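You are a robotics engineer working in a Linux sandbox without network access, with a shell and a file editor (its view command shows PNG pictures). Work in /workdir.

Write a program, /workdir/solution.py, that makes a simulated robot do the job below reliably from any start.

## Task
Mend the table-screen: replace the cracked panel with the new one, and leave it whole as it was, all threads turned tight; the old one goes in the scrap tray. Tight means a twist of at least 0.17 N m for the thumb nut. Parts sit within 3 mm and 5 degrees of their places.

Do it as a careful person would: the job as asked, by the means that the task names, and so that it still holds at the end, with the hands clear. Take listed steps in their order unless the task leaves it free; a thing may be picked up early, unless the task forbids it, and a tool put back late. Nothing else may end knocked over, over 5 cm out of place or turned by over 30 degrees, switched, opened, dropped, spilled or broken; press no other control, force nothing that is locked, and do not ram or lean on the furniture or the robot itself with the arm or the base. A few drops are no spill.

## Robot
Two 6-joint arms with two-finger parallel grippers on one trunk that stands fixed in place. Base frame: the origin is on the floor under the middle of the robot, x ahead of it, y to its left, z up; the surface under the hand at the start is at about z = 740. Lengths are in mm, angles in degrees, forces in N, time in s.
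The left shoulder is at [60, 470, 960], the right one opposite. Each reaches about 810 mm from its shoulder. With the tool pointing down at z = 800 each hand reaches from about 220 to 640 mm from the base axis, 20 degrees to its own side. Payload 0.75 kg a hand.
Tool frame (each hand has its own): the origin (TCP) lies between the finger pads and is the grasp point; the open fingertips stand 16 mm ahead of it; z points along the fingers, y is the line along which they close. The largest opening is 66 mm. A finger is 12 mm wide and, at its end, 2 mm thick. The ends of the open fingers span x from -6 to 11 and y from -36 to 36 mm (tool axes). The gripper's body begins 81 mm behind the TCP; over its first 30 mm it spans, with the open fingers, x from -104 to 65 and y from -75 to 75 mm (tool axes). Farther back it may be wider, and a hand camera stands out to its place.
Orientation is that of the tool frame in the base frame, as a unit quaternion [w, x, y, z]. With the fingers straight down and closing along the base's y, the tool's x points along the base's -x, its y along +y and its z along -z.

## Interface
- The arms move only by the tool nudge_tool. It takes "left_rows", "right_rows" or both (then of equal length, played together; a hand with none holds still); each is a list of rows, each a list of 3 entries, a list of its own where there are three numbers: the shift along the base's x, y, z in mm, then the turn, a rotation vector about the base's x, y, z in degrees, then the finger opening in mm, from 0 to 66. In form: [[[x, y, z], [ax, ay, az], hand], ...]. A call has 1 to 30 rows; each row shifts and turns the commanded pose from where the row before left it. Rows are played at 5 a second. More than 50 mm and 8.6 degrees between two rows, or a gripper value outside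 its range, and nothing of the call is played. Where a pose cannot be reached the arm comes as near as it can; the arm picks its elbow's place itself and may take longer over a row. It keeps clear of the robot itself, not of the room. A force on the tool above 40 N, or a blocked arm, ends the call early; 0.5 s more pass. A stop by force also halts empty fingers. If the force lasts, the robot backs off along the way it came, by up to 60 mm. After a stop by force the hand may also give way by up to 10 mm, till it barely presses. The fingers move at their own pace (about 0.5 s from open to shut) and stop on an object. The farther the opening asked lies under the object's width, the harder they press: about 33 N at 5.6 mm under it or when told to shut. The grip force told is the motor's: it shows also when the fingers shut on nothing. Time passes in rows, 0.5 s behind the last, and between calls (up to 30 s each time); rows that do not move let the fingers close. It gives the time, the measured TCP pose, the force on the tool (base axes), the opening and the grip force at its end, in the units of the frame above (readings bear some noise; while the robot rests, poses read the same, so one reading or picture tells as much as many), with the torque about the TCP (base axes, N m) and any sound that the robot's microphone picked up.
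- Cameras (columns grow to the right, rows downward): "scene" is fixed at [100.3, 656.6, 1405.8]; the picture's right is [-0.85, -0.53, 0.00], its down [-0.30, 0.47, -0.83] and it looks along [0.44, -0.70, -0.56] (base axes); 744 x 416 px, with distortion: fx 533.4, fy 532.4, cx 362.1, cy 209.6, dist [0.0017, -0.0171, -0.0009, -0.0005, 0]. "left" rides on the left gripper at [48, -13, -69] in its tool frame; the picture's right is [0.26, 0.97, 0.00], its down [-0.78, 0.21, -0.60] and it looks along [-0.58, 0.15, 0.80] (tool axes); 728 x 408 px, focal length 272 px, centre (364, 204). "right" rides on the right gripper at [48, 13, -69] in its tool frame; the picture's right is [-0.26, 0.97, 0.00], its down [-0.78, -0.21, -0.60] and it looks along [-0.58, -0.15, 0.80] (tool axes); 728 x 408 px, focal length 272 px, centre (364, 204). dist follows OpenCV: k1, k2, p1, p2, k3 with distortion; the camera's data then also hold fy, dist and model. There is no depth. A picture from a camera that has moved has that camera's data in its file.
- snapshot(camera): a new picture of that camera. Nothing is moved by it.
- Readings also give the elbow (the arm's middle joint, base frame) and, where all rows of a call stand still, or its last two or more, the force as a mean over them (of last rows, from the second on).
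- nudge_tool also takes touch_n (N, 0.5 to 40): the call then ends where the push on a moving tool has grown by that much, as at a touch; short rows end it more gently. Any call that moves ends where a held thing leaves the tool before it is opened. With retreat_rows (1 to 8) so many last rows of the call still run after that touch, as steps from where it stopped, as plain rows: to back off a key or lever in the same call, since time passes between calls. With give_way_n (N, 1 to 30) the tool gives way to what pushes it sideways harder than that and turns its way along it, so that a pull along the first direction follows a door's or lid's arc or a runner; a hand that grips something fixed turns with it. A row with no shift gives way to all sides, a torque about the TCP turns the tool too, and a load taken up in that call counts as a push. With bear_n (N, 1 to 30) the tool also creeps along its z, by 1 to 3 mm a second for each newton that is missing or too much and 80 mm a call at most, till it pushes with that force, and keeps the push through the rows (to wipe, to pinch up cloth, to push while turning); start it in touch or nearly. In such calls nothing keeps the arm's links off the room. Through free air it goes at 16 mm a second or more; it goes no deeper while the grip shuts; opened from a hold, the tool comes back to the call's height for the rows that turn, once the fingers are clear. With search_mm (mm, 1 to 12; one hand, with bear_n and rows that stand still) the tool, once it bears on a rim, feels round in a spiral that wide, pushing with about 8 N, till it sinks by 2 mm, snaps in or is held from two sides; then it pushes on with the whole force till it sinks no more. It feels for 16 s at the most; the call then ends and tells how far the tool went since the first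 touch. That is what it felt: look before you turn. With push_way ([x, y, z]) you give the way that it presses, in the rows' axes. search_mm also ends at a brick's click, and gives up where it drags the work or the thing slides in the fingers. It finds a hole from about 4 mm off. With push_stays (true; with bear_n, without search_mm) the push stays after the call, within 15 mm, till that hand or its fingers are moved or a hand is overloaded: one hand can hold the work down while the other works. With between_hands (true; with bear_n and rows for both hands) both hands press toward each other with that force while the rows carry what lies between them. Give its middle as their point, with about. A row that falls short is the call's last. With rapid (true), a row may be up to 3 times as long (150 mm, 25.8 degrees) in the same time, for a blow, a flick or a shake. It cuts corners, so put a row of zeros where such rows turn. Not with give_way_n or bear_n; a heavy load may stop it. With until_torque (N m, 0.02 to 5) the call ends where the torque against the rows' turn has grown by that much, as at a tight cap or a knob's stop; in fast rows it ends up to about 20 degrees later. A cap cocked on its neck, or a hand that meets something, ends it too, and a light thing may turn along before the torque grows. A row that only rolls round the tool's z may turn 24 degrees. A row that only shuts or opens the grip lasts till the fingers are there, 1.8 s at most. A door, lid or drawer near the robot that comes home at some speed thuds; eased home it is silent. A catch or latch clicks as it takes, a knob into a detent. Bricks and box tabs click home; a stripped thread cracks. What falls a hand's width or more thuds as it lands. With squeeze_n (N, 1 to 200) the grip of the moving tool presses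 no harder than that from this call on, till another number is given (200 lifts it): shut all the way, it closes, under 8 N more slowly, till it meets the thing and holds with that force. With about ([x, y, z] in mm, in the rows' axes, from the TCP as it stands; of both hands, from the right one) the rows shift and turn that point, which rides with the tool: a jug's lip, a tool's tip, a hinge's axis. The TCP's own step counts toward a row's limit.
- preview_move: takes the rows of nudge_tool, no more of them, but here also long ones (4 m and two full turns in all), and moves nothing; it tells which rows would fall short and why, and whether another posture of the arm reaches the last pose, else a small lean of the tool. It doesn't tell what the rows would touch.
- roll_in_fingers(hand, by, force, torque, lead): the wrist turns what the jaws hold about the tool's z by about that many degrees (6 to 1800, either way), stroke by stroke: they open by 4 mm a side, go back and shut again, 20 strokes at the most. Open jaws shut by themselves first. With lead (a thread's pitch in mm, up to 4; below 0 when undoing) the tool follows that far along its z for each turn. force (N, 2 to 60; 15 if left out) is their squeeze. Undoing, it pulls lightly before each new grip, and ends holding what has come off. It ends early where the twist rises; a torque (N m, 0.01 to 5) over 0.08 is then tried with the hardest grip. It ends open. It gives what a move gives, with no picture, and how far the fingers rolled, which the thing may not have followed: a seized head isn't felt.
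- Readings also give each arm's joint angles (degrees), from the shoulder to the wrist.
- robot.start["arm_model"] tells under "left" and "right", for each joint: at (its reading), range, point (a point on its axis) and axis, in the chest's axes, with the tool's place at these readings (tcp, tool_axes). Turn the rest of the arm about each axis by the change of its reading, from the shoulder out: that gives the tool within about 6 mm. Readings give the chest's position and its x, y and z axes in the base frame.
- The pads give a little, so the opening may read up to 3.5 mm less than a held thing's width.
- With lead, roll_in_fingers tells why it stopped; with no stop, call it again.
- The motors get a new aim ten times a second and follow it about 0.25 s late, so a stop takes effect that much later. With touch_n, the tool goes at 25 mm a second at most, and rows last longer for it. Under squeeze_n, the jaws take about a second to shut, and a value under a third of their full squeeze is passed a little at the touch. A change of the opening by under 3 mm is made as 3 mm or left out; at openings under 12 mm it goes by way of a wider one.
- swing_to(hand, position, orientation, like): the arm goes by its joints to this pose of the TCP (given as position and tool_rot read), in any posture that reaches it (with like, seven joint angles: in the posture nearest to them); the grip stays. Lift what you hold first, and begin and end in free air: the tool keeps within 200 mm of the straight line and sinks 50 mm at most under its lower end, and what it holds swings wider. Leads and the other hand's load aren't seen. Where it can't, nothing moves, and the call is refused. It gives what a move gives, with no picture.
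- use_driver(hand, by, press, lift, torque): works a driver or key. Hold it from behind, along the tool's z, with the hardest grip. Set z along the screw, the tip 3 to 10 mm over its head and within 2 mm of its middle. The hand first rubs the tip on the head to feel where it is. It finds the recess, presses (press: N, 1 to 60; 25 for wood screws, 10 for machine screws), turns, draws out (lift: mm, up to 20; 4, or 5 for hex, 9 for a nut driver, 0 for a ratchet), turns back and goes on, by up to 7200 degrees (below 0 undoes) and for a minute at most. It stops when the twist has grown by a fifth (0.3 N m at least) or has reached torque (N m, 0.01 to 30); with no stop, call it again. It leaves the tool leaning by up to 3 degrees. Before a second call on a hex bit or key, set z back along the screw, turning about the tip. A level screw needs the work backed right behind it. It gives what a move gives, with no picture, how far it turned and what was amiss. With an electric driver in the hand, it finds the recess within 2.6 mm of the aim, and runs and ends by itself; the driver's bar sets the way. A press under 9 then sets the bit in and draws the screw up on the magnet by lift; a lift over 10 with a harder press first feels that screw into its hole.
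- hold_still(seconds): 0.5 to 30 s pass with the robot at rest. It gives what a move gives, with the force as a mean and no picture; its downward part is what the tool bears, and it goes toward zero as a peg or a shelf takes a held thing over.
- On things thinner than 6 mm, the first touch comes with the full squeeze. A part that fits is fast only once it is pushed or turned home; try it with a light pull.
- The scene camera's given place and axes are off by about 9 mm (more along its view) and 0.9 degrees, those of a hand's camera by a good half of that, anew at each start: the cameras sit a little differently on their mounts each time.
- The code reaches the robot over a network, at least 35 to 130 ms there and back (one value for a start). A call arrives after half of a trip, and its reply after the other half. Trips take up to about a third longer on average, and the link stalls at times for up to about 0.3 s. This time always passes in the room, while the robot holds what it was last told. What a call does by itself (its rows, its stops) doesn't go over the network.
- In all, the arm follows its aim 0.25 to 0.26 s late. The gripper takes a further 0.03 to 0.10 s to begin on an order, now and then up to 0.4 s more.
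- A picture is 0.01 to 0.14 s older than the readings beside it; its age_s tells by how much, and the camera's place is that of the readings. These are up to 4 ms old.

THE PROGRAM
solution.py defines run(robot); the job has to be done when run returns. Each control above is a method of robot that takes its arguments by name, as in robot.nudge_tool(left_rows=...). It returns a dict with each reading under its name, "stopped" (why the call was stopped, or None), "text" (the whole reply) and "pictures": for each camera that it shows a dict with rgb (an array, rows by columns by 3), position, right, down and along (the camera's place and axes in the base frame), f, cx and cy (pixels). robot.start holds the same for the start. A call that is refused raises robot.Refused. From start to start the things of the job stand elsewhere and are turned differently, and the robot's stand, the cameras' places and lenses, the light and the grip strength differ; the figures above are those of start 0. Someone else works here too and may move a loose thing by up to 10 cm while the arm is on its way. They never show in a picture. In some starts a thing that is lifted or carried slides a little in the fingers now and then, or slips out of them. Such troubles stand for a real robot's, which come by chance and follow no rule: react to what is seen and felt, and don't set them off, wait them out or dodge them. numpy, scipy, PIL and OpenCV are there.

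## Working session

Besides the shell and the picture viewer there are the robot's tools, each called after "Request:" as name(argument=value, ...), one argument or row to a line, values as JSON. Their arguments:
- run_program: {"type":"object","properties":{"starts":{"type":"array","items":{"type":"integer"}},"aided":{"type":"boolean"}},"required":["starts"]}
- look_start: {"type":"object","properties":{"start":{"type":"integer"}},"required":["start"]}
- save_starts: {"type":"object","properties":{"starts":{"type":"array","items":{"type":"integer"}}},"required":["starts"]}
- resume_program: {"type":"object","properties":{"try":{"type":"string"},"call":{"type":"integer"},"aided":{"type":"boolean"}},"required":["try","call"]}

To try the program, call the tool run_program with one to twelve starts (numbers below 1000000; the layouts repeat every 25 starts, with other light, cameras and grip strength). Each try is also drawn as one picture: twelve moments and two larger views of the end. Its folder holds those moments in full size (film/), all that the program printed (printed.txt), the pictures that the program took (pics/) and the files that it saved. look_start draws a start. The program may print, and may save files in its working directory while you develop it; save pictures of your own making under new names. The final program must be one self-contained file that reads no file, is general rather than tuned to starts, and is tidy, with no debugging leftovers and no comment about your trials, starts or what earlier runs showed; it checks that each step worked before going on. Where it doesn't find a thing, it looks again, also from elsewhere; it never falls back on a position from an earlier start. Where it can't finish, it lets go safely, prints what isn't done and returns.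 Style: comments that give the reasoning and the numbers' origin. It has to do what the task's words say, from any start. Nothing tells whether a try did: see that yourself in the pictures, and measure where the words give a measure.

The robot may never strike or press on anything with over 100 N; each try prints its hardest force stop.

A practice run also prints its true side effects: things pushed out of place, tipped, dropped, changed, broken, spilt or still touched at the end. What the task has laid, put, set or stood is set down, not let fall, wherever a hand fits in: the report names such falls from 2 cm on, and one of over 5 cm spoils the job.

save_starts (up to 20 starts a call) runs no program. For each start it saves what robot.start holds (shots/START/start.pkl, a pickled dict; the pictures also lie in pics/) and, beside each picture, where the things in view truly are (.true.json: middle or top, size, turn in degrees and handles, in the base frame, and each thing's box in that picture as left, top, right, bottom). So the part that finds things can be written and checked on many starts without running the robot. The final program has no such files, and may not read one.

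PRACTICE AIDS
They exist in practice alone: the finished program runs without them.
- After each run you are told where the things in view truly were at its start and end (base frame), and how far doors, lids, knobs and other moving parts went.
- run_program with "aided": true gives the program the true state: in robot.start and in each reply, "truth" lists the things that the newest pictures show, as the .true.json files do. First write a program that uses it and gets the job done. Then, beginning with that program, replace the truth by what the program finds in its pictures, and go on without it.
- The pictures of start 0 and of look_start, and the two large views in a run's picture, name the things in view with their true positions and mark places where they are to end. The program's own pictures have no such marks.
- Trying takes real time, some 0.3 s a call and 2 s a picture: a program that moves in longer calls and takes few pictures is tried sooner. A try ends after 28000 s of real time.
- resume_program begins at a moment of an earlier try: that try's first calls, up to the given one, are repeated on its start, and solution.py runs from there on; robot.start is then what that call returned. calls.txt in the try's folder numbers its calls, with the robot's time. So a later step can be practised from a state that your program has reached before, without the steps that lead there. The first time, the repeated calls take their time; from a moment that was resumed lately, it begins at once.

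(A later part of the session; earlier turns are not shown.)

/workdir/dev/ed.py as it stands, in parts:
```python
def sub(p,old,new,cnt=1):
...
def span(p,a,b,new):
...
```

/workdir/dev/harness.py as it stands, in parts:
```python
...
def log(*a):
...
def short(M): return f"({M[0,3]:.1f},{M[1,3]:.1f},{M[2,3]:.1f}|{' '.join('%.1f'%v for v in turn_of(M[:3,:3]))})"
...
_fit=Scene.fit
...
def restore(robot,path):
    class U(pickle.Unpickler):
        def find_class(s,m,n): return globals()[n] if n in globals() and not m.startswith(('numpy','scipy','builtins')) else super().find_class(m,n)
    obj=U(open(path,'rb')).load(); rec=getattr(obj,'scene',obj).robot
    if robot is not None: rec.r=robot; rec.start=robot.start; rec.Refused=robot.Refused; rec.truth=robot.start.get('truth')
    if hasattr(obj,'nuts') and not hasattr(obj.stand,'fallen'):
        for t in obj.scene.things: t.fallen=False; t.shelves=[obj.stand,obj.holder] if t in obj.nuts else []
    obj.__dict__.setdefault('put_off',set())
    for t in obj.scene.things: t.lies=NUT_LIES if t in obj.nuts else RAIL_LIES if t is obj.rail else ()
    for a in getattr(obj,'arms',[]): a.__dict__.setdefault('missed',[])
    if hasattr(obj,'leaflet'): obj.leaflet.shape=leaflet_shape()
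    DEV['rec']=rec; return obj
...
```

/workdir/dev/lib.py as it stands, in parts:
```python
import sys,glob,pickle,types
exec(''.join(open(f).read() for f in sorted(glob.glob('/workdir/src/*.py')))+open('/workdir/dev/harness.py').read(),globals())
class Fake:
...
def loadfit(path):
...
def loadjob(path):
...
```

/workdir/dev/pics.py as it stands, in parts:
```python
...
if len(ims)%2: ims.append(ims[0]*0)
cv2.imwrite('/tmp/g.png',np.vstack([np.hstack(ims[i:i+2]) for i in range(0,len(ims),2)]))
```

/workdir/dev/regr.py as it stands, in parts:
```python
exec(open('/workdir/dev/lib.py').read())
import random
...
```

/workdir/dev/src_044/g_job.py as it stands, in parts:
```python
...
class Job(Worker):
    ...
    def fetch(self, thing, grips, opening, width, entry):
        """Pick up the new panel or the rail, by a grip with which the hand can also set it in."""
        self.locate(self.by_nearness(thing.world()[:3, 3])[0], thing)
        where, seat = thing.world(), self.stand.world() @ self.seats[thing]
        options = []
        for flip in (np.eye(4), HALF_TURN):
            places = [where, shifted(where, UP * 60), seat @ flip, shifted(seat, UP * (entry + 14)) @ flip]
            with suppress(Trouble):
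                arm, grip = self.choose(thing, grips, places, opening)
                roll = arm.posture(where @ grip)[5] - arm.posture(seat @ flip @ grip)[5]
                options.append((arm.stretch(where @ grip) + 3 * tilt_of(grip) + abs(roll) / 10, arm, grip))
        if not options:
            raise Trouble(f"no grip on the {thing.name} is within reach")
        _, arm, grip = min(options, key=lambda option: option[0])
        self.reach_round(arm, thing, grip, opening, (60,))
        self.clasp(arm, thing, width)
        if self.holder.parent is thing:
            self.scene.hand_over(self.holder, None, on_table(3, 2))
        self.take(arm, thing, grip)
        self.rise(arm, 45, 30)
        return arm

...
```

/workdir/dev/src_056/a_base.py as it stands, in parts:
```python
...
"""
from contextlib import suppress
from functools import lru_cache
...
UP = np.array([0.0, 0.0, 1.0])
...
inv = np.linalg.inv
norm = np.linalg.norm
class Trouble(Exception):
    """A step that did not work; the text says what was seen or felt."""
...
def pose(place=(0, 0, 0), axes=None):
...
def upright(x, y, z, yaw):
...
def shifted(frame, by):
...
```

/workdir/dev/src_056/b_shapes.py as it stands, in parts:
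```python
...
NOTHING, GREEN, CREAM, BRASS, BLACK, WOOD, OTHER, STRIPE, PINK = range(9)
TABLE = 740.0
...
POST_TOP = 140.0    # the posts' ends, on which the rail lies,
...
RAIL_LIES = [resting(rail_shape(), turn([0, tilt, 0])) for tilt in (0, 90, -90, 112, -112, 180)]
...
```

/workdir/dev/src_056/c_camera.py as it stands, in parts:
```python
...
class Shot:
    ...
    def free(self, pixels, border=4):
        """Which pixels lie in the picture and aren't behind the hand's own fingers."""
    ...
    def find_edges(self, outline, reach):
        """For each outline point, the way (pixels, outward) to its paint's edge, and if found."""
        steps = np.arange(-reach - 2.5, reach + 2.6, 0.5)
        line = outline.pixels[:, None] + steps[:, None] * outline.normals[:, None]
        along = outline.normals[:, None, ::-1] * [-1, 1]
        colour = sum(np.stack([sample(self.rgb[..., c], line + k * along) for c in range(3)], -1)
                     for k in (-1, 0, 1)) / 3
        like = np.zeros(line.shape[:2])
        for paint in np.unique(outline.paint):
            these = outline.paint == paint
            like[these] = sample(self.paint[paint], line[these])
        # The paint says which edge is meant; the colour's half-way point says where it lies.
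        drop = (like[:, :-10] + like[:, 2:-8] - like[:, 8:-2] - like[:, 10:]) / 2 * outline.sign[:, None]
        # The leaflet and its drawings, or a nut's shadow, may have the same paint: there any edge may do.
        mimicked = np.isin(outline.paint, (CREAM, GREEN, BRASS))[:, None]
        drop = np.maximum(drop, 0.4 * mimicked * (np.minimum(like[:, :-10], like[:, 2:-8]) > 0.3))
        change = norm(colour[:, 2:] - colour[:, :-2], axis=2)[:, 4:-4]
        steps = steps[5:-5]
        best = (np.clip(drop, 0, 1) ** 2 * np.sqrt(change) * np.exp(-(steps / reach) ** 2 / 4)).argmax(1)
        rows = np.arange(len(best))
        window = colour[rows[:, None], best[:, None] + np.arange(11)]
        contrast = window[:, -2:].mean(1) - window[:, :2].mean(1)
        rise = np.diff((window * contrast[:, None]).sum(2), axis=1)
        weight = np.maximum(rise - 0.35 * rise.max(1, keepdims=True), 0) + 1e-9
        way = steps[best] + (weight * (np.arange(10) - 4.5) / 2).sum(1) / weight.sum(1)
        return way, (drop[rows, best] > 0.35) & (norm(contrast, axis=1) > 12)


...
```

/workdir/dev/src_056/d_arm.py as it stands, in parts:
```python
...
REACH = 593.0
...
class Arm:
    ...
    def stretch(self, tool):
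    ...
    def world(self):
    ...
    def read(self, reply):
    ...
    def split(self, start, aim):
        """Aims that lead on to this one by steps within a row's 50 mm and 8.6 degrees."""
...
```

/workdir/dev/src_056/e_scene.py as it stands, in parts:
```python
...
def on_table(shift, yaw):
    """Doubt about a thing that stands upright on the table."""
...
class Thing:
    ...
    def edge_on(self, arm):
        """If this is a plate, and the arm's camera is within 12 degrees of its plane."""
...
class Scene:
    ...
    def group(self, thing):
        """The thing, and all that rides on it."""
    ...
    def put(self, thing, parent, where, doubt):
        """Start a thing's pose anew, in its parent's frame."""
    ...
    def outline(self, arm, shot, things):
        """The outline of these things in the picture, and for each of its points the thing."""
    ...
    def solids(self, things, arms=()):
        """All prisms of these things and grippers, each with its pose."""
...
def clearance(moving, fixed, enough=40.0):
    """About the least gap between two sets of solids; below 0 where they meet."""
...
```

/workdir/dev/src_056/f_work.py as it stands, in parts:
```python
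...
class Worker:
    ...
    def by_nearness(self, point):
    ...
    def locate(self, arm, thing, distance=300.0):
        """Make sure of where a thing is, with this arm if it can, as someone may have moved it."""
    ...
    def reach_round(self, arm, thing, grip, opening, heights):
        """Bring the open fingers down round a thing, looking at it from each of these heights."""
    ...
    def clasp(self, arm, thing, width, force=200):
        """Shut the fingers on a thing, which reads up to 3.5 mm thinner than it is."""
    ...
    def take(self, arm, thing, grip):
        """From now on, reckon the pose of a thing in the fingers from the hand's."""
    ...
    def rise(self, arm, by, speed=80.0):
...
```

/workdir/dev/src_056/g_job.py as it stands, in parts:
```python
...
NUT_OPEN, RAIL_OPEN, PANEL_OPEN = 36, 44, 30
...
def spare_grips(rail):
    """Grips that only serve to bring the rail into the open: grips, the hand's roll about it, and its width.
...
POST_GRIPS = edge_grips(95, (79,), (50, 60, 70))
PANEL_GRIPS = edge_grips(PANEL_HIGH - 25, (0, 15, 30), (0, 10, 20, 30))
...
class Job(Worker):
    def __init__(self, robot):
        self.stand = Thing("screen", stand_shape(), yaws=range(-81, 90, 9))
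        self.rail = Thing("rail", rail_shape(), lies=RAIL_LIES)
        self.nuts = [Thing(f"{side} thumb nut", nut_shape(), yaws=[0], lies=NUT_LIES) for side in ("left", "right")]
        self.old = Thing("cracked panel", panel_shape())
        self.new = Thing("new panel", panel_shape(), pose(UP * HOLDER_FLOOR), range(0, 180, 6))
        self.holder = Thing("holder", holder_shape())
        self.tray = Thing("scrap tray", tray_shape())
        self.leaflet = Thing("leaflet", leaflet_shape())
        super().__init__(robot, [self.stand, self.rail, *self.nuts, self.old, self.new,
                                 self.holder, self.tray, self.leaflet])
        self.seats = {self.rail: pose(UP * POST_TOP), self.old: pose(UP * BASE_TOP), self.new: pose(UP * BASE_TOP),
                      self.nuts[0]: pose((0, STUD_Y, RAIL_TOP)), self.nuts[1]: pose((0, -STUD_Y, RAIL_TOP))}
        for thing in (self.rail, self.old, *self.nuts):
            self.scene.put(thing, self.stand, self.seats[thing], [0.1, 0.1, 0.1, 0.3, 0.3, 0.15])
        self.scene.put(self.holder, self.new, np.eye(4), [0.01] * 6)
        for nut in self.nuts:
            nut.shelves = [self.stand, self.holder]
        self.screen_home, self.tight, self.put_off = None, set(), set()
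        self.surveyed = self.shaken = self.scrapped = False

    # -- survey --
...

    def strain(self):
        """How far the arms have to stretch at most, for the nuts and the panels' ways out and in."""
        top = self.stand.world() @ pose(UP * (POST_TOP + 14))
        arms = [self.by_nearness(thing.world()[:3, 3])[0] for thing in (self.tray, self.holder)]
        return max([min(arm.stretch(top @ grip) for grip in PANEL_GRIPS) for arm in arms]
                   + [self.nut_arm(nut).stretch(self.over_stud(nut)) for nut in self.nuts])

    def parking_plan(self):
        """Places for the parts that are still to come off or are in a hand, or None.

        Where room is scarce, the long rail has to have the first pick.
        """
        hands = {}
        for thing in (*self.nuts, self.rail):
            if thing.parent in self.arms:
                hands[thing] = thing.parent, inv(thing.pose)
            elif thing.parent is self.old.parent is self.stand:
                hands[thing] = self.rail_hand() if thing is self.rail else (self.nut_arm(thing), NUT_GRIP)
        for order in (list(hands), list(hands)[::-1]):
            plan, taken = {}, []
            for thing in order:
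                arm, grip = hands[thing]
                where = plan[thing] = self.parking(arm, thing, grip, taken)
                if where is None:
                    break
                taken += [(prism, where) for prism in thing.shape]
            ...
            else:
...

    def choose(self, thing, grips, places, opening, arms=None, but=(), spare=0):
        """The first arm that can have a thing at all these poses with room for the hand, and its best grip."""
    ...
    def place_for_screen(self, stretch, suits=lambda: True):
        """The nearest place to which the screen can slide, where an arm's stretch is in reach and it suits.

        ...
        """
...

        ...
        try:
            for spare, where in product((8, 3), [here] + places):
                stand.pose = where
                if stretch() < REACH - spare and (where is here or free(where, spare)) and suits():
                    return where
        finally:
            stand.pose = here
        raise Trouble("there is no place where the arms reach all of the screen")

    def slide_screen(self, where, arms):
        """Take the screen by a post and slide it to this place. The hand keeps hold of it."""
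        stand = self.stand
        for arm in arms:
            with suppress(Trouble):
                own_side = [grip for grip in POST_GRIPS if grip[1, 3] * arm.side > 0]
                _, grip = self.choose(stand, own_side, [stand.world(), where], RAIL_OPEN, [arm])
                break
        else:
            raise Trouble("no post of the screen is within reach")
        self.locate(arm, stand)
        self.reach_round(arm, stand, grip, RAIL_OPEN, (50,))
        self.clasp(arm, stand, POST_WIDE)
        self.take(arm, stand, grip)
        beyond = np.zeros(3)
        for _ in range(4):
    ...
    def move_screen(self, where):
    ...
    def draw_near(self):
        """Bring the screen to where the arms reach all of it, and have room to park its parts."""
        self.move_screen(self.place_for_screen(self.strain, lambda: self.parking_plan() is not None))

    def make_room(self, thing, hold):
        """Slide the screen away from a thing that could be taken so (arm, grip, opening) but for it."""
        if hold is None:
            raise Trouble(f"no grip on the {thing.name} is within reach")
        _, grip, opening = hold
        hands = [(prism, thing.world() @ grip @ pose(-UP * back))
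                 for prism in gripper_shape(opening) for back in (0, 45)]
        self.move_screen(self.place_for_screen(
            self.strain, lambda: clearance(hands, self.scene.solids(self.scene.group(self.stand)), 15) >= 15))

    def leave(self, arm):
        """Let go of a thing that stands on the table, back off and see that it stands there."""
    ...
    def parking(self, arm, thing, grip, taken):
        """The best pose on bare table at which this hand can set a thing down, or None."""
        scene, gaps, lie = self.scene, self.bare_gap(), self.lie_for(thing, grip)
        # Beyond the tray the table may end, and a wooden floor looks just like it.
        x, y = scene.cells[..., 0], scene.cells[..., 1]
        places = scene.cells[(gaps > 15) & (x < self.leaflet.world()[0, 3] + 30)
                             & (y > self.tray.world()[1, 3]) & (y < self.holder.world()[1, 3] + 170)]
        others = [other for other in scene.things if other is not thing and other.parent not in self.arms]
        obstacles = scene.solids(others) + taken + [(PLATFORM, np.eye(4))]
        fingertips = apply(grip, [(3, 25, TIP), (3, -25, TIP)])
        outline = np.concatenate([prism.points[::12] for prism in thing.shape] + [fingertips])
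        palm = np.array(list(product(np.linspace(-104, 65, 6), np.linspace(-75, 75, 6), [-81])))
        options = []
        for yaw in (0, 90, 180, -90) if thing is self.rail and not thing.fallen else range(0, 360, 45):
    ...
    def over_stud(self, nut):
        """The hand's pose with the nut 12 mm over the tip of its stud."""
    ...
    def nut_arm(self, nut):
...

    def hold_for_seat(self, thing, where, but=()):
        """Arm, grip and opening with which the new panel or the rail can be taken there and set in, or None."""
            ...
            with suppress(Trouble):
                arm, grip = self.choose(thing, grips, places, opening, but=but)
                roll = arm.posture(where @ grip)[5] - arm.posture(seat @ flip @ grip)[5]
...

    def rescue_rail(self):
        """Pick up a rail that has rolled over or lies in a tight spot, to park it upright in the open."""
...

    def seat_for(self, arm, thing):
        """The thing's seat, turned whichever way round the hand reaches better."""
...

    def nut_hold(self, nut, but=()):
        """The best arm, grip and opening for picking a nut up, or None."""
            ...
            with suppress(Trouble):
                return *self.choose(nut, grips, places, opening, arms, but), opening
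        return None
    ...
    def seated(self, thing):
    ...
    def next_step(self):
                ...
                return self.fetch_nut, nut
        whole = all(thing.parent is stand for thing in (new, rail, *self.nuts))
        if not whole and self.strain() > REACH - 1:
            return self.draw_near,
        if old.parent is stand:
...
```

```bash
cd /workdir; grep -v "fit \|stroke\|CHECKP" runs/057_start407/log.txt | cut -c1-200; grep -n "STEP fetch_nut" -A12 runs/057_start407/log.txt | cut -c1-200
```

```text
[0 0s] STEP calibrate
[12 13s] STEP survey
[28 92s] STEP draw_near
[40 135s] slid (397.8,98.6,740.0|-0.1 0.2 -2.7) to (385.7,106.3,740.0|-0.0 0.0 -0.8)
[42 139s] slid (389.1,104.9,739.9|-0.2 0.1 -2.6) to (385.7,106.3,740.0|-0.0 0.0 -0.8)
[47 145s] STEP unscrew left thumb nut
[62 185s] loosen 4 (389.8,104.0,740.0|-0.0 0.1 -3.4) 0.04763365988907578
[101 269s] STEP park left
[101 269s] park at (280.0,170.0,740.0|-0.0 -0.0 -90.0)
[108 295s] touch at (280.8,169.6,740.6|-0.2 -0.2 -90.1)
[112 299s] STEP unscrew right thumb nut
[125 329s] loosen 4 (389.6,104.5,740.1|-0.1 0.1 -3.1) 0.0127540978683577
[168 417s] STEP park left
[168 417s] park at (270.0,20.0,740.0|-0.0 -0.0 -90.0)
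[175 443s] touch at (270.8,18.5,740.8|-0.0 -0.4 -90.1)
[179 447s] STEP lift_rail
[188 469s] STEP park left
[188 469s] park at (370.0,380.0,740.0|0.0 0.0 -90.0)
[196 490s] touch at (370.2,380.2,738.8|0.1 -0.0 -90.3)
[200 494s] STEP pull_old
[214 532s] STEP lay_in_tray right
[214 532s] laying (24, 70) -90 [18, 35, 18, 7, 18, 40]
[220 559s] laying (24, 70) -90 [19, 37, 18, 7, 18, 40]
[226 576s] foot (0.4,72.4,5.8|16.2 -16.1 89.1)
[232 591s] lies 0.60420126
[232 591s] STEP fetch new panel
[242 620s] STEP set_in left
[253 664s] seen [  0.52   0.06  -0.37  -0.9    0.69 132.57] [131.84 133.29]
[256 668s] seen [  3.52   0.01   0.1    0.56   3.29 129.96] [125.02 134.91]
[262 677s] seen [  3.96  -0.03  -0.02   0.21   4.46 118.74] [113.19 124.3 ]
[265 685s] seen [  0.12  -0.21  -0.16   0.94   0.23 109.49] [109.32 109.66]
[267 690s] seen [ 0.04  0.17  0.02  0.04  0.13 59.13] [59.07 59.19]
[269 696s] seen [-0.14 -0.14 -0.08  0.74 -0.56 -0.85] [-0.66 -1.05]
[273 702s] free [-0.03  0.02 -0.04  0.32 -0.07 -0.35]
[273 702s] STEP draw_near
[283 733s] slid (375.4,99.4,740.8|0.2 0.3 0.4) to (375.7,101.3,740.0|-0.0 0.0 -0.8)
[288 739s] STEP fetch rail
[297 766s] STEP set_in left
[308 802s] seen [ 0.37  0.17 -0.4  -1.26  0.42 34.9 ] [34.38 35.41]
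[311 806s] seen [-0.08 -0.59  0.06 -0.75 -0.17 28.47] [28.59 28.35]
[316 813s] seen [ 0.04  0.36  0.1   0.45  0.39 17.99] [17.94 18.04]
[319 818s] seen [-0.15  0.04  0.14  0.99  0.01 16.87] [17.08 16.66]
[321 821s] seen [ 0.11 -0.18  0.14  0.31  1.24 12.49] [12.34 12.65]
[323 824s] seen [-0.13 -0.13  0.1   0.37  0.2  -0.52] [-0.33 -0.7 ]
[327 830s] free [-0.18 -0.04  0.09  0.28 -0.07 -0.49]
[327 830s] STEP fetch_nut left thumb nut
[330 843s] grip left 44 (281.2,160.1,758.0|-110.4 -110.4 -29.6) off 29.998756592084142
[340 868s] STEP park left
[340 868s] park at (270.0,180.0,740.0|-0.0 0.0 90.0)
[347 890s] touch at (271.2,178.0,739.7|-0.6 0.2 90.0)
[351 894s] STEP fetch_nut left thumb nut
[353 903s] grip left 44 (273.1,177.2,759.0|127.3 -127.3 0.0) off 0.0
[361 921s] EST screen(375.0,99.0,739.1|0.3 0.3 0.4) nutR(271.4,17.4,740.1|-0.0 -0.0 -90.0) tray(373.1,-137.6,739.5|-0.1 0.2 3.8)
150:[327 830s] STEP fetch_nut left thumb nut
151-[330 843s]   fit l 1.00 nutL:1.00/22 s0.3 nutL(281.2,168.9,740.1|0.0 0.0 -90.2)
152-[330 843s] grip left 44 (281.2,160.1,758.0|-110.4 -110.4 -29.6) off 29.998756592084142
153-[333 856s]   fit l 0.85 nutL:0.85/34 s0.4 nutL(280.9,169.1,740.1|0.0 0.0 -90.1)
154-[335 859s]   fit l 1.00 nutL:1.00/33 s0.9 nutL(280.6,168.6,740.3|0.1 -0.0 -90.1)
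155-[340 868s] CHECKPOINT 340
156-[340 868s] STEP park left
157-[340 868s] park at (270.0,180.0,740.0|-0.0 0.0 90.0)
158-[347 890s] touch at (271.2,178.0,739.7|-0.6 0.2 90.0)
159-[351 894s]   fit l 0.88 nutL:0.88/34 s0.8 nutL(271.7,177.4,739.9|-0.0 0.0 90.1)
160-[351 894s] CHECKPOINT 351
161:[351 894s] STEP fetch_nut left thumb nut
162-[353 903s]   fit l 1.00 nutL:1.00/22 s0.5 nutL(273.1,177.2,740.0|-0.0 0.0 90.0)
163-[353 903s] grip left 44 (273.1,177.2,759.0|127.3 -127.3 0.0) off 0.0
164-[356 911s]   fit l 0.93 nutL:0.93/36 s0.6 nutL(272.7,177.2,740.1|-0.0 -0.0 90.0)
165-[358 914s]   fit l 0.95 nutL:0.95/37 s0.4 nutL(272.7,177.0,740.0|-0.0 0.0 90.3)
166-[361 921s] EST screen(375.0,99.0,739.1|0.3 0.3 0.4) nutR(271.4,17.4,740.1|-0.0 -0.0 -90.0) tray(373.1,-137.6,739.5|-0.1 0.2 3.8)
```

```bash
cd /workdir; grep -n "STEP fetch new" -A6 runs/057_start406/log.txt | cut -c1-200;  grep -n "STEP fetch rail" -A8 runs/057_start406/log.txt | cut -c1-200; grep -v "fit \|stroke\|CHECKP" runs/057_start402/log.txt | cut -c1-160 | head -40
```

```text
96:[231 586s] STEP fetch new panel
97-[234 595s]   fit l 0.97 new:0.97/91 s1.2 new(428.5,140.9,747.8|0.1 -0.0 80.8)
98-[238 607s]   fit l FAIL 0.56 new:0.56/27 s0.3 new(428.5,140.9,747.8|0.1 -0.0 80.8)
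99-[239 607s]   fit l FAIL 0.56 new:0.56/27 s0.1 new(428.5,140.9,747.8|0.1 -0.0 80.8)
100-[239 607s] TROUBLE the new panel isn't seen where it should be
101-[239 607s] CHECKPOINT 239t
102-[239 607s] CHECKPOINT 239
--
106:[247 626s] STEP fetch new panel
107-[250 635s]   fit l 0.96 new:0.96/85 s0.5 new(428.5,140.8,747.8|0.1 -0.1 80.8)
108-[254 647s]   fit l FAIL 0.52 new:0.52/27 s0.1 new(428.5,140.8,747.8|0.1 -0.1 80.8)
109-[255 647s]   fit l 0.63 new:0.63/27 s0.0 new(428.8,140.8,747.8|0.1 -0.1 80.7)
110-[261 660s] CHECKPOINT 261
111-[261 660s] STEP set_in left
112-[266 684s]   fit r 0.95 new:0.96/118 screen:0.92/70 s1.2 new(-15.3,-0.3,110.4|-111.3 110.6 -29.3) screen(428.7,-36.9,739.8|-0.2 -0.2 -2.2)
129:[287 734s] STEP fetch rail
130-[290 747s]   fit r 0.99 rail:0.99/81 s0.6 rail(271.1,-36.4,740.0|0.0 -0.0 0.4)
131-[293 757s]   fit r FAIL 0.11 rail:0.11/84 s1.0 rail(271.1,-36.4,740.0|0.0 -0.0 0.4)
132-[294 757s]   fit r FAIL 0.53 rail:0.53/73 s2.2 rail(271.1,-36.4,740.0|0.0 -0.0 0.4)
133-[294 757s] TROUBLE the rail isn't seen where it should be
134-[294 757s] CHECKPOINT 294t
135-[294 757s] CHECKPOINT 294
136-[294 757s] STEP recover
137-[300 768s]   fit r 1.00 screen:1.00/74 new:1.00/54 s1.3 screen(429.4,-37.7,739.1|-0.0 -0.2 -2.0)
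--
139:[300 768s] STEP fetch rail
140-[302 774s]   fit r FAIL 0.71 rail:0.71/77 s4.3 rail(271.1,-36.4,740.0|0.0 -0.0 0.4)
141-[304 778s]   fit r 0.99 rail:0.99/67 s0.6 rail(285.6,20.0,739.9|-0.0 -0.0 0.1)
142-[307 790s]   lies [0.88 0.54 0.54 0.79 0.61 0.61]
143-[307 790s]   fit l 0.88 rail:0.88/79 s0.7 rail(286.8,19.2,739.8|0.0 0.0 0.7)
144-[307 790s] lie 0 [0.14 0.14 0.4  0.6 ] [4 5 3 0] (286.8,19.2,739.8|0.0 0.0 0.7) [([286.0, 19.0, 754.0], -89.0, 0)]
145-[309 800s]   lies [0.96 0.57 0.43 0.8  0.51 0.58]
146-[309 800s]   fit l 0.96 rail:0.96/82 s0.3 rail(285.5,19.3,739.7|-0.0 0.0 0.7)
147-[309 800s] lie 0 [0.2  0.25 0.8  1.46] [4 5 3 0] (285.5,19.3,739.7|-0.0 0.0 0.7) [([286.0, 19.0, 754.0], -89.0, 0)]
[0 0s] STEP calibrate
[12 12s] STEP survey
[28 90s] STEP draw_near
[39 129s] slid (399.5,56.4,740.0|0.3 0.1 -0.8) to (398.4,57.0,740.0|-0.0 -0.0 -0.2)
[44 136s] STEP unscrew left thumb nut
[62 177s] loosen 4 (400.2,54.3,740.1|-0.1 0.0 -1.3) 0.055770750277269854
[102 263s] STEP park left
[102 263s] park at (290.0,140.0,740.0|0.0 0.0 180.0)
[109 293s] touch at (291.3,138.9,740.6|-0.6 0.2 179.8)
[113 298s] STEP unscrew right thumb nut
[131 336s] loosen 4 (401.5,57.1,739.7|-0.1 -0.0 -0.5) 0.05243141399613871
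[176 427s] STEP park right
[176 427s] park at (300.0,-10.0,740.0|0.0 0.0 180.0)
[182 446s] touch at (300.6,-8.5,741.0|0.4 0.5 -180.0)
[186 450s] STEP lift_rail
[199 483s] STEP park left
[199 483s] park at (260.0,-60.0,740.0|0.0 0.0 0.0)
[206 504s] touch at (260.5,-62.3,738.8|-0.5 -0.1 -0.1)
[210 508s] STEP pull_old
[221 545s] STEP lay_in_tray right
[221 545s] laying (30, 55) -90 [26, 21, 16, 7, 22, 40]
[229 569s] foot (1.9,72.1,4.6|27.1 -27.9 86.8)
[235 583s] lies 0.54142827
[235 583s] STEP fetch new panel
[244 610s] STEP set_in left
[254 646s] seen [  0.09   0.34   0.02  -0.19   0.08 129.45] [129.32 129.57]
[257 650s] seen [  3.73   0.11  -0.11  -0.25   3.76 131.17] [125.93 136.42]
[259 654s] seen [  4.13   0.14   0.11  -0.15   4.45 116.68] [110.88 122.48]
[262 662s] seen [  0.21   0.27  -0.2    0.36   0.37 106.72] [106.42 107.02]
[264 667s] seen [ 0.36  0.01 -0.04 -0.04  1.5  58.92] [58.41 59.42]
[266 673s] seen [-0.16 -0.18 -0.06  0.54 -0.2  -0.99] [-0.76 -1.21]
[270 679s] free [ 0.02 -0.17 -0.08  0.14 -0.02 -0.97]
[270 679s] STEP fetch rail
[282 718s] STEP set_in right
[291 743s] seen [ 0.12 -1.04  0.56 -2.18 -0.25 36.07] [36.23 35.9 ]
[293 747s] seen [-0.05 -0.43  0.06 -0.25  0.4  28.85] [28.78 28.92]
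[299 755s] seen [-0.22  0.54 -0.12  0.11 -0.11 15.87] [15.56 16.18]
[302 760s] seen [ 0.08  0.36 -0.21  0.44  0.09 15.03] [15.14 14.92]
[304 762s] seen [ 0.43 -1.82  0.66 -0.63  1.24 10.88] [11.47 10.29]
[306 766s] seen [ 0.24  1.65  0.22 -0.24  0.79  1.7 ] [2.05 1.36]
```

```bash
cd /workdir; cat > /tmp/v.py <<'E'
exec(open('/workdir/dev/lib.py').read())
import glob
f=glob.glob('runs/057_start406/L0238*.pkl')[0]
sc,arm,shot,things=loadfit(f)
ov=cv2.imread(f[:-3]+'jpg'); rgb=np.uint8(shot.rgb)[...,::-1]
g=lambda p: cv2.cvtColor(np.uint8(255*shot.paint[p]),cv2.COLOR_GRAY2BGR)
ims=[cv2.resize(im[0:240,300:430],None,fx=3,fy=3,interpolation=cv2.INTER_NEAREST) for im in (ov,rgb,g(STRIPE),g(CREAM))]
cv2.imwrite('/tmp/g.png',np.hstack(ims))
t=things[0]; print((inv(t.world())@arm.world()@arm.camera.mount)[:3,3], t.edge_on(arm))
print(shot.rgb[120,345:400].astype(int).tolist())
E
OMP_NUM_THREADS=1 python3 /tmp/v.py
```

```text
[ 15.4   57.28 242.33] True
[[150, 120, 83], [148, 118, 82], [145, 117, 82], [146, 118, 85], [142, 116, 82], [140, 114, 81], [137, 113, 79], [136, 111, 80], [124, 100, 72], [103, 82, 55], [98, 75, 51], [104, 77, 53], [109, 79, 54], [121, 85, 60], [130, 94, 66], [145, 106, 78], [132, 91, 66], [122, 80, 55], [142, 101, 71], [156, 121, 84], [157, 125, 86], [153, 122, 84], [154, 125, 89], [178, 155, 119], [218, 199, 164], [245, 231, 195], [254, 241, 205], [255, 244, 208], [253, 240, 206], [253, 241, 207], [255, 244, 209], [254, 241, 207], [254, 243, 209], [255, 244, 211], [255, 247, 213], [255, 248, 213], [255, 237, 199], [234, 208, 165], [231, 201, 153], [235, 203, 156], [237, 205, 157], [240, 207, 160], [234, 201, 154], [228, 195, 145], [229, 195, 145], [233, 196, 145], [237, 199, 146], [237, 200, 148], [234, 198, 147], [233, 197, 146], [236, 199, 147], [241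, 203, 151], [239, 202, 149], [229, 191, 141], [218, 178, 129]]
```

View /tmp/g.png

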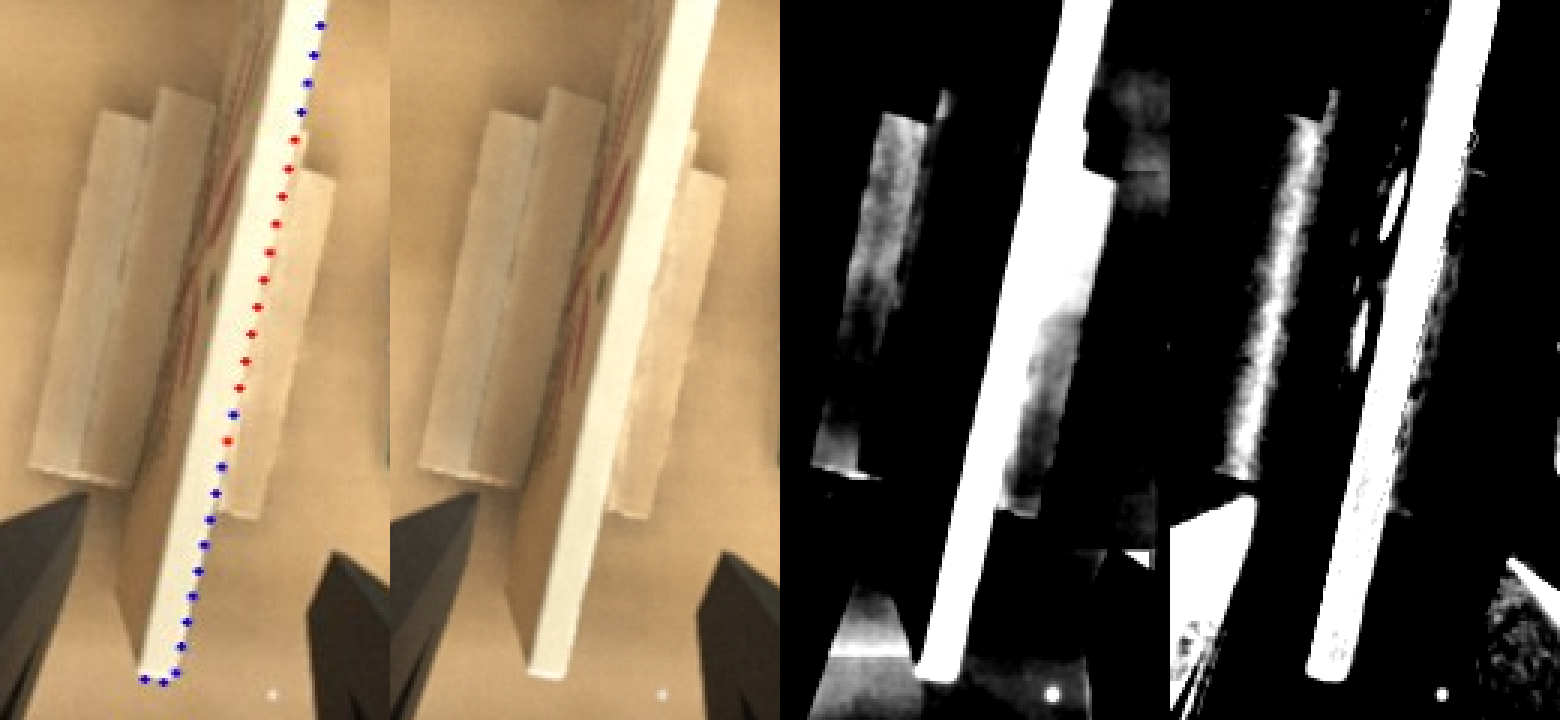

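```bash
cd /workdir; cat > /tmp/v2.py <<'E'
exec(open('/workdir/dev/lib.py').read())
import glob,re,copy
files=[]
for lg in sorted(glob.glob('runs/04[4-9]_start*/log.txt')+glob.glob('runs/057_start*/log.txt')):
    L=open(lg).read().split('\n')
    for i,l in enumerate(L):
        m=re.match(r'\[(\d+) .*fit . (FAIL )?[\d.]+ new:[\d.]+/(\d+) s',l)
        if m and int(m.group(3))<45: files+=glob.glob(os.path.dirname(lg)+'/L%04d_*.pkl'%int(m.group(1)))[:1]
print(len(files))
for f in files[-45:]:
    try: sc,arm,shot,things=loadfit(f)
    except Exception as e: continue
    for t in sc.things: t.__dict__.setdefault('lies',()); t.__dict__.setdefault('fallen',False)
    if not things[0].edge_on(arm): continue
    p0=things[0].world(); ok=_fit(sc,arm,shot,things)
    print(f[5:],ok,'%.2f'%sc.share,np.round((inv(arm.world())@things[0].world()@pose(UP*110))[:3,3],1))
E
sed -i 's/np.isin(outline.paint, (CREAM, GREEN, BRASS))/np.isin(outline.paint, (CREAM, GREEN, BRASS))/' src/c_camera.py
OMP_NUM_THREADS=1 python3 /tmp/v2.py > /tmp/a.txt
cat > /tmp/e.py <<'E'
exec(open('/workdir/dev/ed.py').read())
sub(C,'''        # The leaflet and its drawings, or a nut's shadow, may have the same paint: there any edge may do.
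        mimicked = np.isin(outline.paint, (CREAM, GREEN, BRASS))[:, None]
''','''        # The leaflet's drawings, a nut's shadow or the lit holder may pass for the paint: there any edge may do.
        mimicked = np.isin(outline.paint, (CREAM, GREEN, BRASS, STRIPE))[:, None]
''')
E
python3 /tmp/e.py; OMP_NUM_THREADS=1 python3 /tmp/v2.py > /tmp/b.txt; paste /tmp/a.txt <(cut -d' ' -f2- /tmp/b.txt)
```

```text
62	62
044_start4/L0252_49l.pkl True 0.73 [ 3.8 -0.1 58. ]	True 1.00 [ 3.8 -0.1 58. ]
044_start4/L0280_56r.pkl True 0.93 [-66.8 -14.4 142. ]	True 0.93 [-66.8 -14.4 142. ]
044_start4/L0282_57r.pkl True 0.96 [-27.   -4.2 185.9]	True 0.96 [-27.   -4.2 185.9]
044_start6/L0244_47l.pkl True 1.00 [38.2  0.1 74.1]	True 1.00 [38.2  0.1 74.1]
045_start101/L0286_55l.pkl False 0.35 [-173.2   40.2  258.6]	False 0.35 [-173.2   40.2  258.6]
045_start101/L0309_59l.pkl True 0.85 [ 8.  -0.2 59.8]	True 1.00 [ 8.  -0.2 59.8]
045_start101/L0338_67r.pkl True 0.91 [-36.7  -2.3 184.8]	True 0.91 [-36.7  -2.3 184.8]
045_start103/L0274_53l.pkl True 0.96 [23.6  3.2 66.5]	True 1.00 [23.6  3.2 66.5]
045_start104/L0240_47l.pkl True 0.80 [ 3.3 -0.4 57.8]	True 1.00 [ 3.3 -0.4 57.8]
045_start104/L0270_55r.pkl True 0.99 [-36.1  -6.  188. ]	True 0.99 [-36.1  -6.  188. ]
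045_start107/L0249_49l.pkl True 0.62 [ 3.2 -1.5 58.8]	True 1.00 [ 3.2 -1.6 58.8]
045_start109/L0274_50l.pkl True 0.75 [ 8.  -1.4 58.1]	True 1.00 [ 8.  -1.4 58.1]
045_start110/L0226_44l.pkl True 0.93 [24.2 -0.2 68. ]	True 1.00 [24.2 -0.2 68. ]
045_start111/L0238_51l.pkl True 0.94 [ 3.7  0.9 57.4]	True 0.94 [ 3.7  0.9 57.4]
045_start111/L0267_59r.pkl True 0.90 [-31.9  -4.3 185.3]	True 0.90 [-31.9  -4.3 185.3]
045_start112/L0240_47l.pkl True 0.88 [24.3 -0.1 67.6]	True 1.00 [24.3 -0.1 67.6]
045_start115/L0228_42l.pkl True 1.00 [23.   0.8 68.8]	True 1.00 [23.   0.8 68.8]
045_start120/L0250_50l.pkl True 0.97 [12.1  1.1 60.1]	True 1.00 [12.1  1.1 60.1]
045_start122/L0276_53l.pkl True 0.67 [ 8.6 -1.  60.6]	True 1.00 [ 9.5 -1.  61. ]
057_start402/L0241_46l.pkl True 1.00 [ 6.1  0.2 58.4]	True 1.00 [ 6.1  0.2 58.4]
057_start406/L0238_47l.pkl False 0.56 [38.7  0.5 74.2]	True 0.93 [39.2  0.7 74.4]
057_start406/L0239_48l.pkl False 0.56 [38.7  0.5 74.2]	True 1.00 [39.3  0.5 74.5]
057_start406/L0254_51l.pkl False 0.52 [39.7  0.6 74.4]	True 1.00 [40.1  0.6 74.5]
057_start406/L0255_52l.pkl True 0.63 [40.   0.5 74.5]	True 1.00 [40.   0.5 74.5]
057_start407/L0239_49l.pkl True 0.63 [ 2.6  1.9 56.5]	True 1.00 [ 2.6  1.8 56.5]
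057_start407/L0269_57r.pkl True 0.94 [-38.9  -9.8 194.1]	True 0.94 [-38.9  -9.8 194.1]
```

```bash
cd /workdir; cat > /tmp/e.py <<'E'
exec(open('/workdir/dev/ed.py').read())
sub('/workdir/src/a_base.py',"from contextlib import suppress","from contextlib import contextmanager, suppress")
sub(J,'''        self.screen_home, self.tight, self.put_off = None, set(), set()
''','''        self.screen_home, self.tight, self.put_off = None, set(), set()
        self.work_place = None  # where the screen has to come back to, while it is slid out of the way
''')
span(J,'    def strain(self):','    def parking_plan','''    def strain(self):
        """How far the arms still have to stretch at most, for the nuts and the panels' ways out and in."""
        stand, changed = self.stand, self.new.parent is self.stand
        top = stand.world() @ pose(UP * (POST_TOP + 14))
        ends = [self.tray] * (self.old.parent is stand) + [self.holder] * (not changed)
        arms = [self.by_nearness(thing.world()[:3, 3])[0] for thing in ends]
        nuts = [nut for nut in self.nuts if not (changed and nut.parent is stand)]
        return max([min(arm.stretch(top @ grip) for grip in PANEL_GRIPS) for arm in arms]
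                   + [self.nut_arm(nut).stretch(self.over_stud(nut)) for nut in nuts], default=0)

    @contextmanager
    def screen_at(self, where):
        """Plan as if the screen stood there."""
        here, self.stand.pose = self.stand.pose, where
        try:
            yield
        finally:
            self.stand.pose = here

''')
sub(J,'''        try:
            for spare, where in product((8, 3), [here] + places):
                stand.pose = where
                if stretch() < REACH - spare and (where is here or free(where, spare)) and suits():
                    return where
        finally:
            stand.pose = here
        raise Trouble("there is no place where the arms reach all of the screen")

    def slide_screen(self, where, arms):
        """Take the screen by a post and slide it to this place. The hand keeps hold of it."""
        stand = self.stand
        for arm in arms:
            with suppress(Trouble):
                own_side = [grip for grip in POST_GRIPS if grip[1, 3] * arm.side > 0]
                _, grip = self.choose(stand, own_side, [stand.world(), where], RAIL_OPEN, [arm])
                break
        else:
            raise Trouble("no post of the screen is within reach")
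        self.locate(arm, stand)
''','''        for spare, where in product((8, 3), [here] + places):
            with self.screen_at(where):
                if stretch() < REACH - spare and (where is here or free(where, spare)) and suits():
                    return where
        raise Trouble("there is no place for the screen that lets the arms go on")

    def post_hold(self, places, arms):
        """The first of these arms that can hold the screen by its post at all these places, and its grip."""
        for arm in arms:
            with suppress(Trouble):
                own_side = [grip for grip in POST_GRIPS if grip[1, 3] * arm.side > 0]
                return self.choose(self.stand, own_side, places, RAIL_OPEN, [arm])
        return None

    def slide_screen(self, where, arms):
        """Take the screen by a post and slide it to this place. The hand keeps hold of it."""
        stand = self.stand
        hold = self.post_hold([stand.world(), where], arms)
        if hold is None:
            raise Trouble("no post of the screen is within reach")
        arm, grip = hold
        self.locate(arm, stand)
''')
span(J,'''        self.move_screen(self.place_for_screen(self.strain, lambda: self.parking_plan()''','    def leave(self, arm)','''        self.work_place = None
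        self.move_screen(self.place_for_screen(self.strain, lambda: self.parking_plan() is not None))

    def make_room(self, thing, hold):
        """Slide the screen away from a thing till `hold` finds a way to take it, and give that way."""
        stand, here = self.stand, self.stand.world()
        self.work_place = here if self.work_place is None else self.work_place

        def gap():
            return clearance(self.scene.solids([thing]), self.scene.solids(self.scene.group(stand)), 150)

        def suits():
            # A place has to do even if the slide ends 6 mm short. To save time, only ever wider gaps are tried.
            where = stand.world()
            way = (where - here)[:3, 3]
            if gap() < tried[-1] + 8 or self.post_hold([here, where], self.arms) is None:
                return False
            tried.append(gap())
            with self.screen_at(shifted(where, -6 * way / norm(way))):
                return hold() is not None

        tried = [gap()]
        self.move_screen(self.place_for_screen(lambda: 0, suits))
        found = hold()
        if found is None:
            raise Trouble(f"no grip on the {thing.name} is within reach")
        return found

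''')
sub(J,'''        """The best pose on bare table at which this hand can set a thing down, or None."""
        scene, gaps, lie''','''        """The best pose on bare table at which this hand can set a thing down, or None.

        If the screen is only slid out of the way, the place has to suit when it is back, too.
        """
        if self.work_place is None:
            return self.bare_place(arm, thing, grip, taken)
        taken = taken + self.scene.solids(self.scene.group(self.stand))
        with self.screen_at(self.work_place):
            return self.bare_place(arm, thing, grip, taken)

    def bare_place(self, arm, thing, grip, taken):
        scene, gaps, lie''')
sub(J,"    def hold_for_seat(self, thing, where, but=()):","    def hold_for_seat(self, thing, where):")
sub(J,"self.choose(thing, grips, places, opening, but=but)","self.choose(thing, grips, places, opening)")
sub(J,'''        if hold is None:
            return self.make_room(thing, self.hold_for_seat(thing, thing.world(), [self.stand]))
        arm, grip, opening = hold
        thing.fallen = thing is self.rail''','''        arm, grip, opening = hold or self.make_room(thing, lambda: self.hold_for_seat(thing, thing.world()))
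        thing.fallen = thing is self.rail''')
span(J,'    def rescue_rail(self):','    def seat_for(','''    def spare_hold(self):
        """Arm, grip, roll and width with which the rail can be taken to a place in the open, or None."""
        rail = self.rail
        for (grips, roll, width), arm in product(spare_grips(rail), self.by_nearness(rail.world()[:3, 3])):
            where = rail.world() @ roll
            with suppress(Trouble):
                _, grip = self.choose(rail, grips, [where, shifted(where, UP * 60)], width + 18, [arm])
                if self.parking(arm, rail, grip, []) is not None:
                    return arm, grip, roll, width
        return None

    def rescue_rail(self):
        """Pick up a rail that has rolled over or lies in a tight spot, to park it upright in the open."""
        rail = self.rail
        rail.fallen = True
        arm, grip, roll, width = self.spare_hold() or self.make_room(rail, self.spare_hold)
        log('rescue', arm.name, width, short(rail.world()), short(rail.world() @ roll @ grip))
        self.reach_round(arm, rail, roll @ grip, width + 18, (60, 25))
        self.clasp(arm, rail, width)
        self.take(arm, rail, grip)
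        self.rise(arm, 45, 30)

''')
sub(J,"    def nut_hold(self, nut, but=()):","    def nut_hold(self, nut):")
sub(J,"self.choose(nut, grips, places, opening, arms, but), opening","self.choose(nut, grips, places, opening, arms), opening")
sub(J,'''        if hold is None:
            # A nut that has fallen beside the new panel is in the open once that has left its holder.
            if self.seated(self.new) and self.seated(self.rail):
                self.make_room(nut, self.nut_hold(nut, [self.stand]))
            self.put_off.add(nut)
            return
        self.put_off.discard(nut)
        arm, grip, opening = hold
''','''        if hold is None and not (self.seated(self.new) and self.seated(self.rail)):
            # A nut that has fallen beside the new panel is in the open once that has left its holder.
            self.put_off.add(nut)
            return
        self.put_off.discard(nut)
        arm, grip, opening = hold or self.make_room(nut, lambda: self.nut_hold(nut))
''')
sub(J,'''        whole = all(thing.parent is stand for thing in (new, rail, *self.nuts))
        if not whole and self.strain() > REACH - 1:
''','''        if self.strain() > REACH - 1:
''')
sub('/workdir/dev/harness.py',"    obj.__dict__.setdefault('put_off',set())\n","    obj.__dict__.setdefault('put_off',set()); obj.__dict__.setdefault('work_place',None)\n")
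E
python3 /tmp/e.py; ls runs/057_start402/ck* runs/057_start407/ck* | tr '\n' ' '; cat > /tmp/t3.py <<'E'
exec(open('/workdir/dev/lib.py').read())
import time
log=print
job=loadjob('runs/057_start402/ck_270.pkl'); st,rail=job.stand,job.rail
job.move_screen=lambda where:(print('  slide to',short(where)),setattr(st,'pose',where))
def case(sx,sy,rx,ry,k,yaw=0):
    st.pose=upright(sx,sy,TABLE,0); job.work_place=None
    job.scene.put(rail,None,upright(rx,ry,TABLE,yaw)@RAIL_LIES[k],on_table(1,1)); rail.fallen=True
    t=time.process_time()
    try:
        h=job.spare_hold() or job.make_room(rail,job.spare_hold); arm,grip,roll,w=h
        print((sx,sy,rx,ry,k),arm.name,w,short(rail.world()@roll@grip),'park',short(job.parking(arm,rail,grip,[])),'strain %.0f'%job.strain(),'%.1fs'%(time.process_time()-t))
    except Trouble as e: print((sx,sy,rx,ry,k),'TROUBLE',e,'%.1fs'%(time.process_time()-t))
print([ (t.name,short(t.world())) for t in job.scene.things if t.parent is None])
for c in [(410,48,343,73,2),(410,48,343,73,1),(405,55,348,60,2),(405,55,348,60,1),(405,55,348,60,0),(405,55,345,100,3),(405,55,345,100,4),(405,55,345,100,5)]: case(*c)
E
OMP_NUM_THREADS=1 python3 /tmp/t3.py
```

```text
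runs/057_start402/ck_0.pkl runs/057_start402/ck_102.pkl runs/057_start402/ck_113.pkl runs/057_start402/ck_12.pkl runs/057_start402/ck_176.pkl runs/057_start402/ck_186.pkl runs/057_start402/ck_199.pkl runs/057_start402/ck_210.pkl runs/057_start402/ck_221.pkl runs/057_start402/ck_235.pkl runs/057_start402/ck_244.pkl runs/057_start402/ck_270.pkl runs/057_start402/ck_28.pkl runs/057_start402/ck_282.pkl runs/057_start402/ck_312.pkl runs/057_start402/ck_44.pkl runs/057_start407/ck_0.pkl runs/057_start407/ck_101.pkl runs/057_start407/ck_112.pkl runs/057_start407/ck_12.pkl runs/057_start407/ck_168.pkl runs/057_start407/ck_179.pkl runs/057_start407/ck_188.pkl runs/057_start407/ck_200.pkl runs/057_start407/ck_214.pkl runs/057_start407/ck_232.pkl runs/057_start407/ck_242.pkl runs/057_start407/ck_273.pkl runs/057_start407/ck_28.pkl runs/057_start407/ck_288.pkl runs/057_start407/ck_297.pkl runs/057_start407/ck_327.pkl runs/057_start407/ck_340.pkl runs/057_start407/ck_351.pkl runs/057_start407/ck_47.pkl [('screen', '(404.3,51.8,738.9|0.2 0.1 1.5)'), ('rail', '(260.8,-64.4,740.2|-0.0 0.0 0.2)'), ('left thumb nut', '(290.4,138.7,740.0|0.0 -0.0 179.7)'), ('right thumb nut', '(299.1,-9.2,740.0|0.0 -0.0 -179.9)'), ('holder', '(339.5,305.8,748.0|-0.0 0.0 123.6)'), ('scrap tray', '(430.6,-146.4,739.7|-0.0 0.1 0.9)'), ('leaflet', '(438.4,97.0,740.0|-0.0 -0.0 -0.2)')]
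  slide to (428.4,52.0,740.0|-0.0 -0.0 -0.2)
(410, 48, 343, 73, 2) left 12.0 (351.4,168.8,761.0|110.4 -110.4 29.6) park (405.6,385.6,748.3|17.7 -42.6 42.6) strain 596 12.8s
(410, 48, 343, 73, 1) left 12.0 (334.6,168.8,761.0|110.4 -110.4 29.6) park (334.4,405.6,748.3|17.7 42.6 -42.6) strain 582 3.5s
  slide to (428.4,57.0,740.0|-0.0 -0.0 -0.2)
(405, 55, 348, 60, 2) left 12.0 (354.7,153.6,762.5|118.2 -121.5 30.6) park (405.6,385.6,748.3|17.7 -42.6 42.6) strain 599 15.6s
  slide to (418.4,57.0,740.0|-0.0 -0.0 -0.2)
(405, 55, 348, 60, 1) left 12.0 (337.8,153.6,762.5|118.2 -121.5 30.6) park (334.4,405.6,748.3|17.7 42.6 -42.6) strain 593 10.5s
(405, 55, 348, 60, 0) left 11.0 (344.0,63.5,771.8|-117.6 117.6 -18.6) park (260.0,20.0,739.9|0.0 0.0 0.0) strain 584 7.0s
(405, 55, 345, 100, 3) left 12.0 (339.2,193.6,764.2|115.5 -114.0 16.2) park (334.4,405.6,748.3|17.7 42.6 -42.6) strain 584 5.4s
(405, 55, 345, 100, 4) left 12.0 (347.0,191.1,764.6|-116.9 121.0 -33.5) park (405.6,385.6,748.3|17.7 -42.6 42.6) strain 584 4.6s
(405, 55, 345, 100, 5) left 24.0 (345.0,195.8,772.0|110.4 -110.4 29.6) park (344.4,405.6,764.0|52.4 126.5 -21.7) strain 584 4.1s
```

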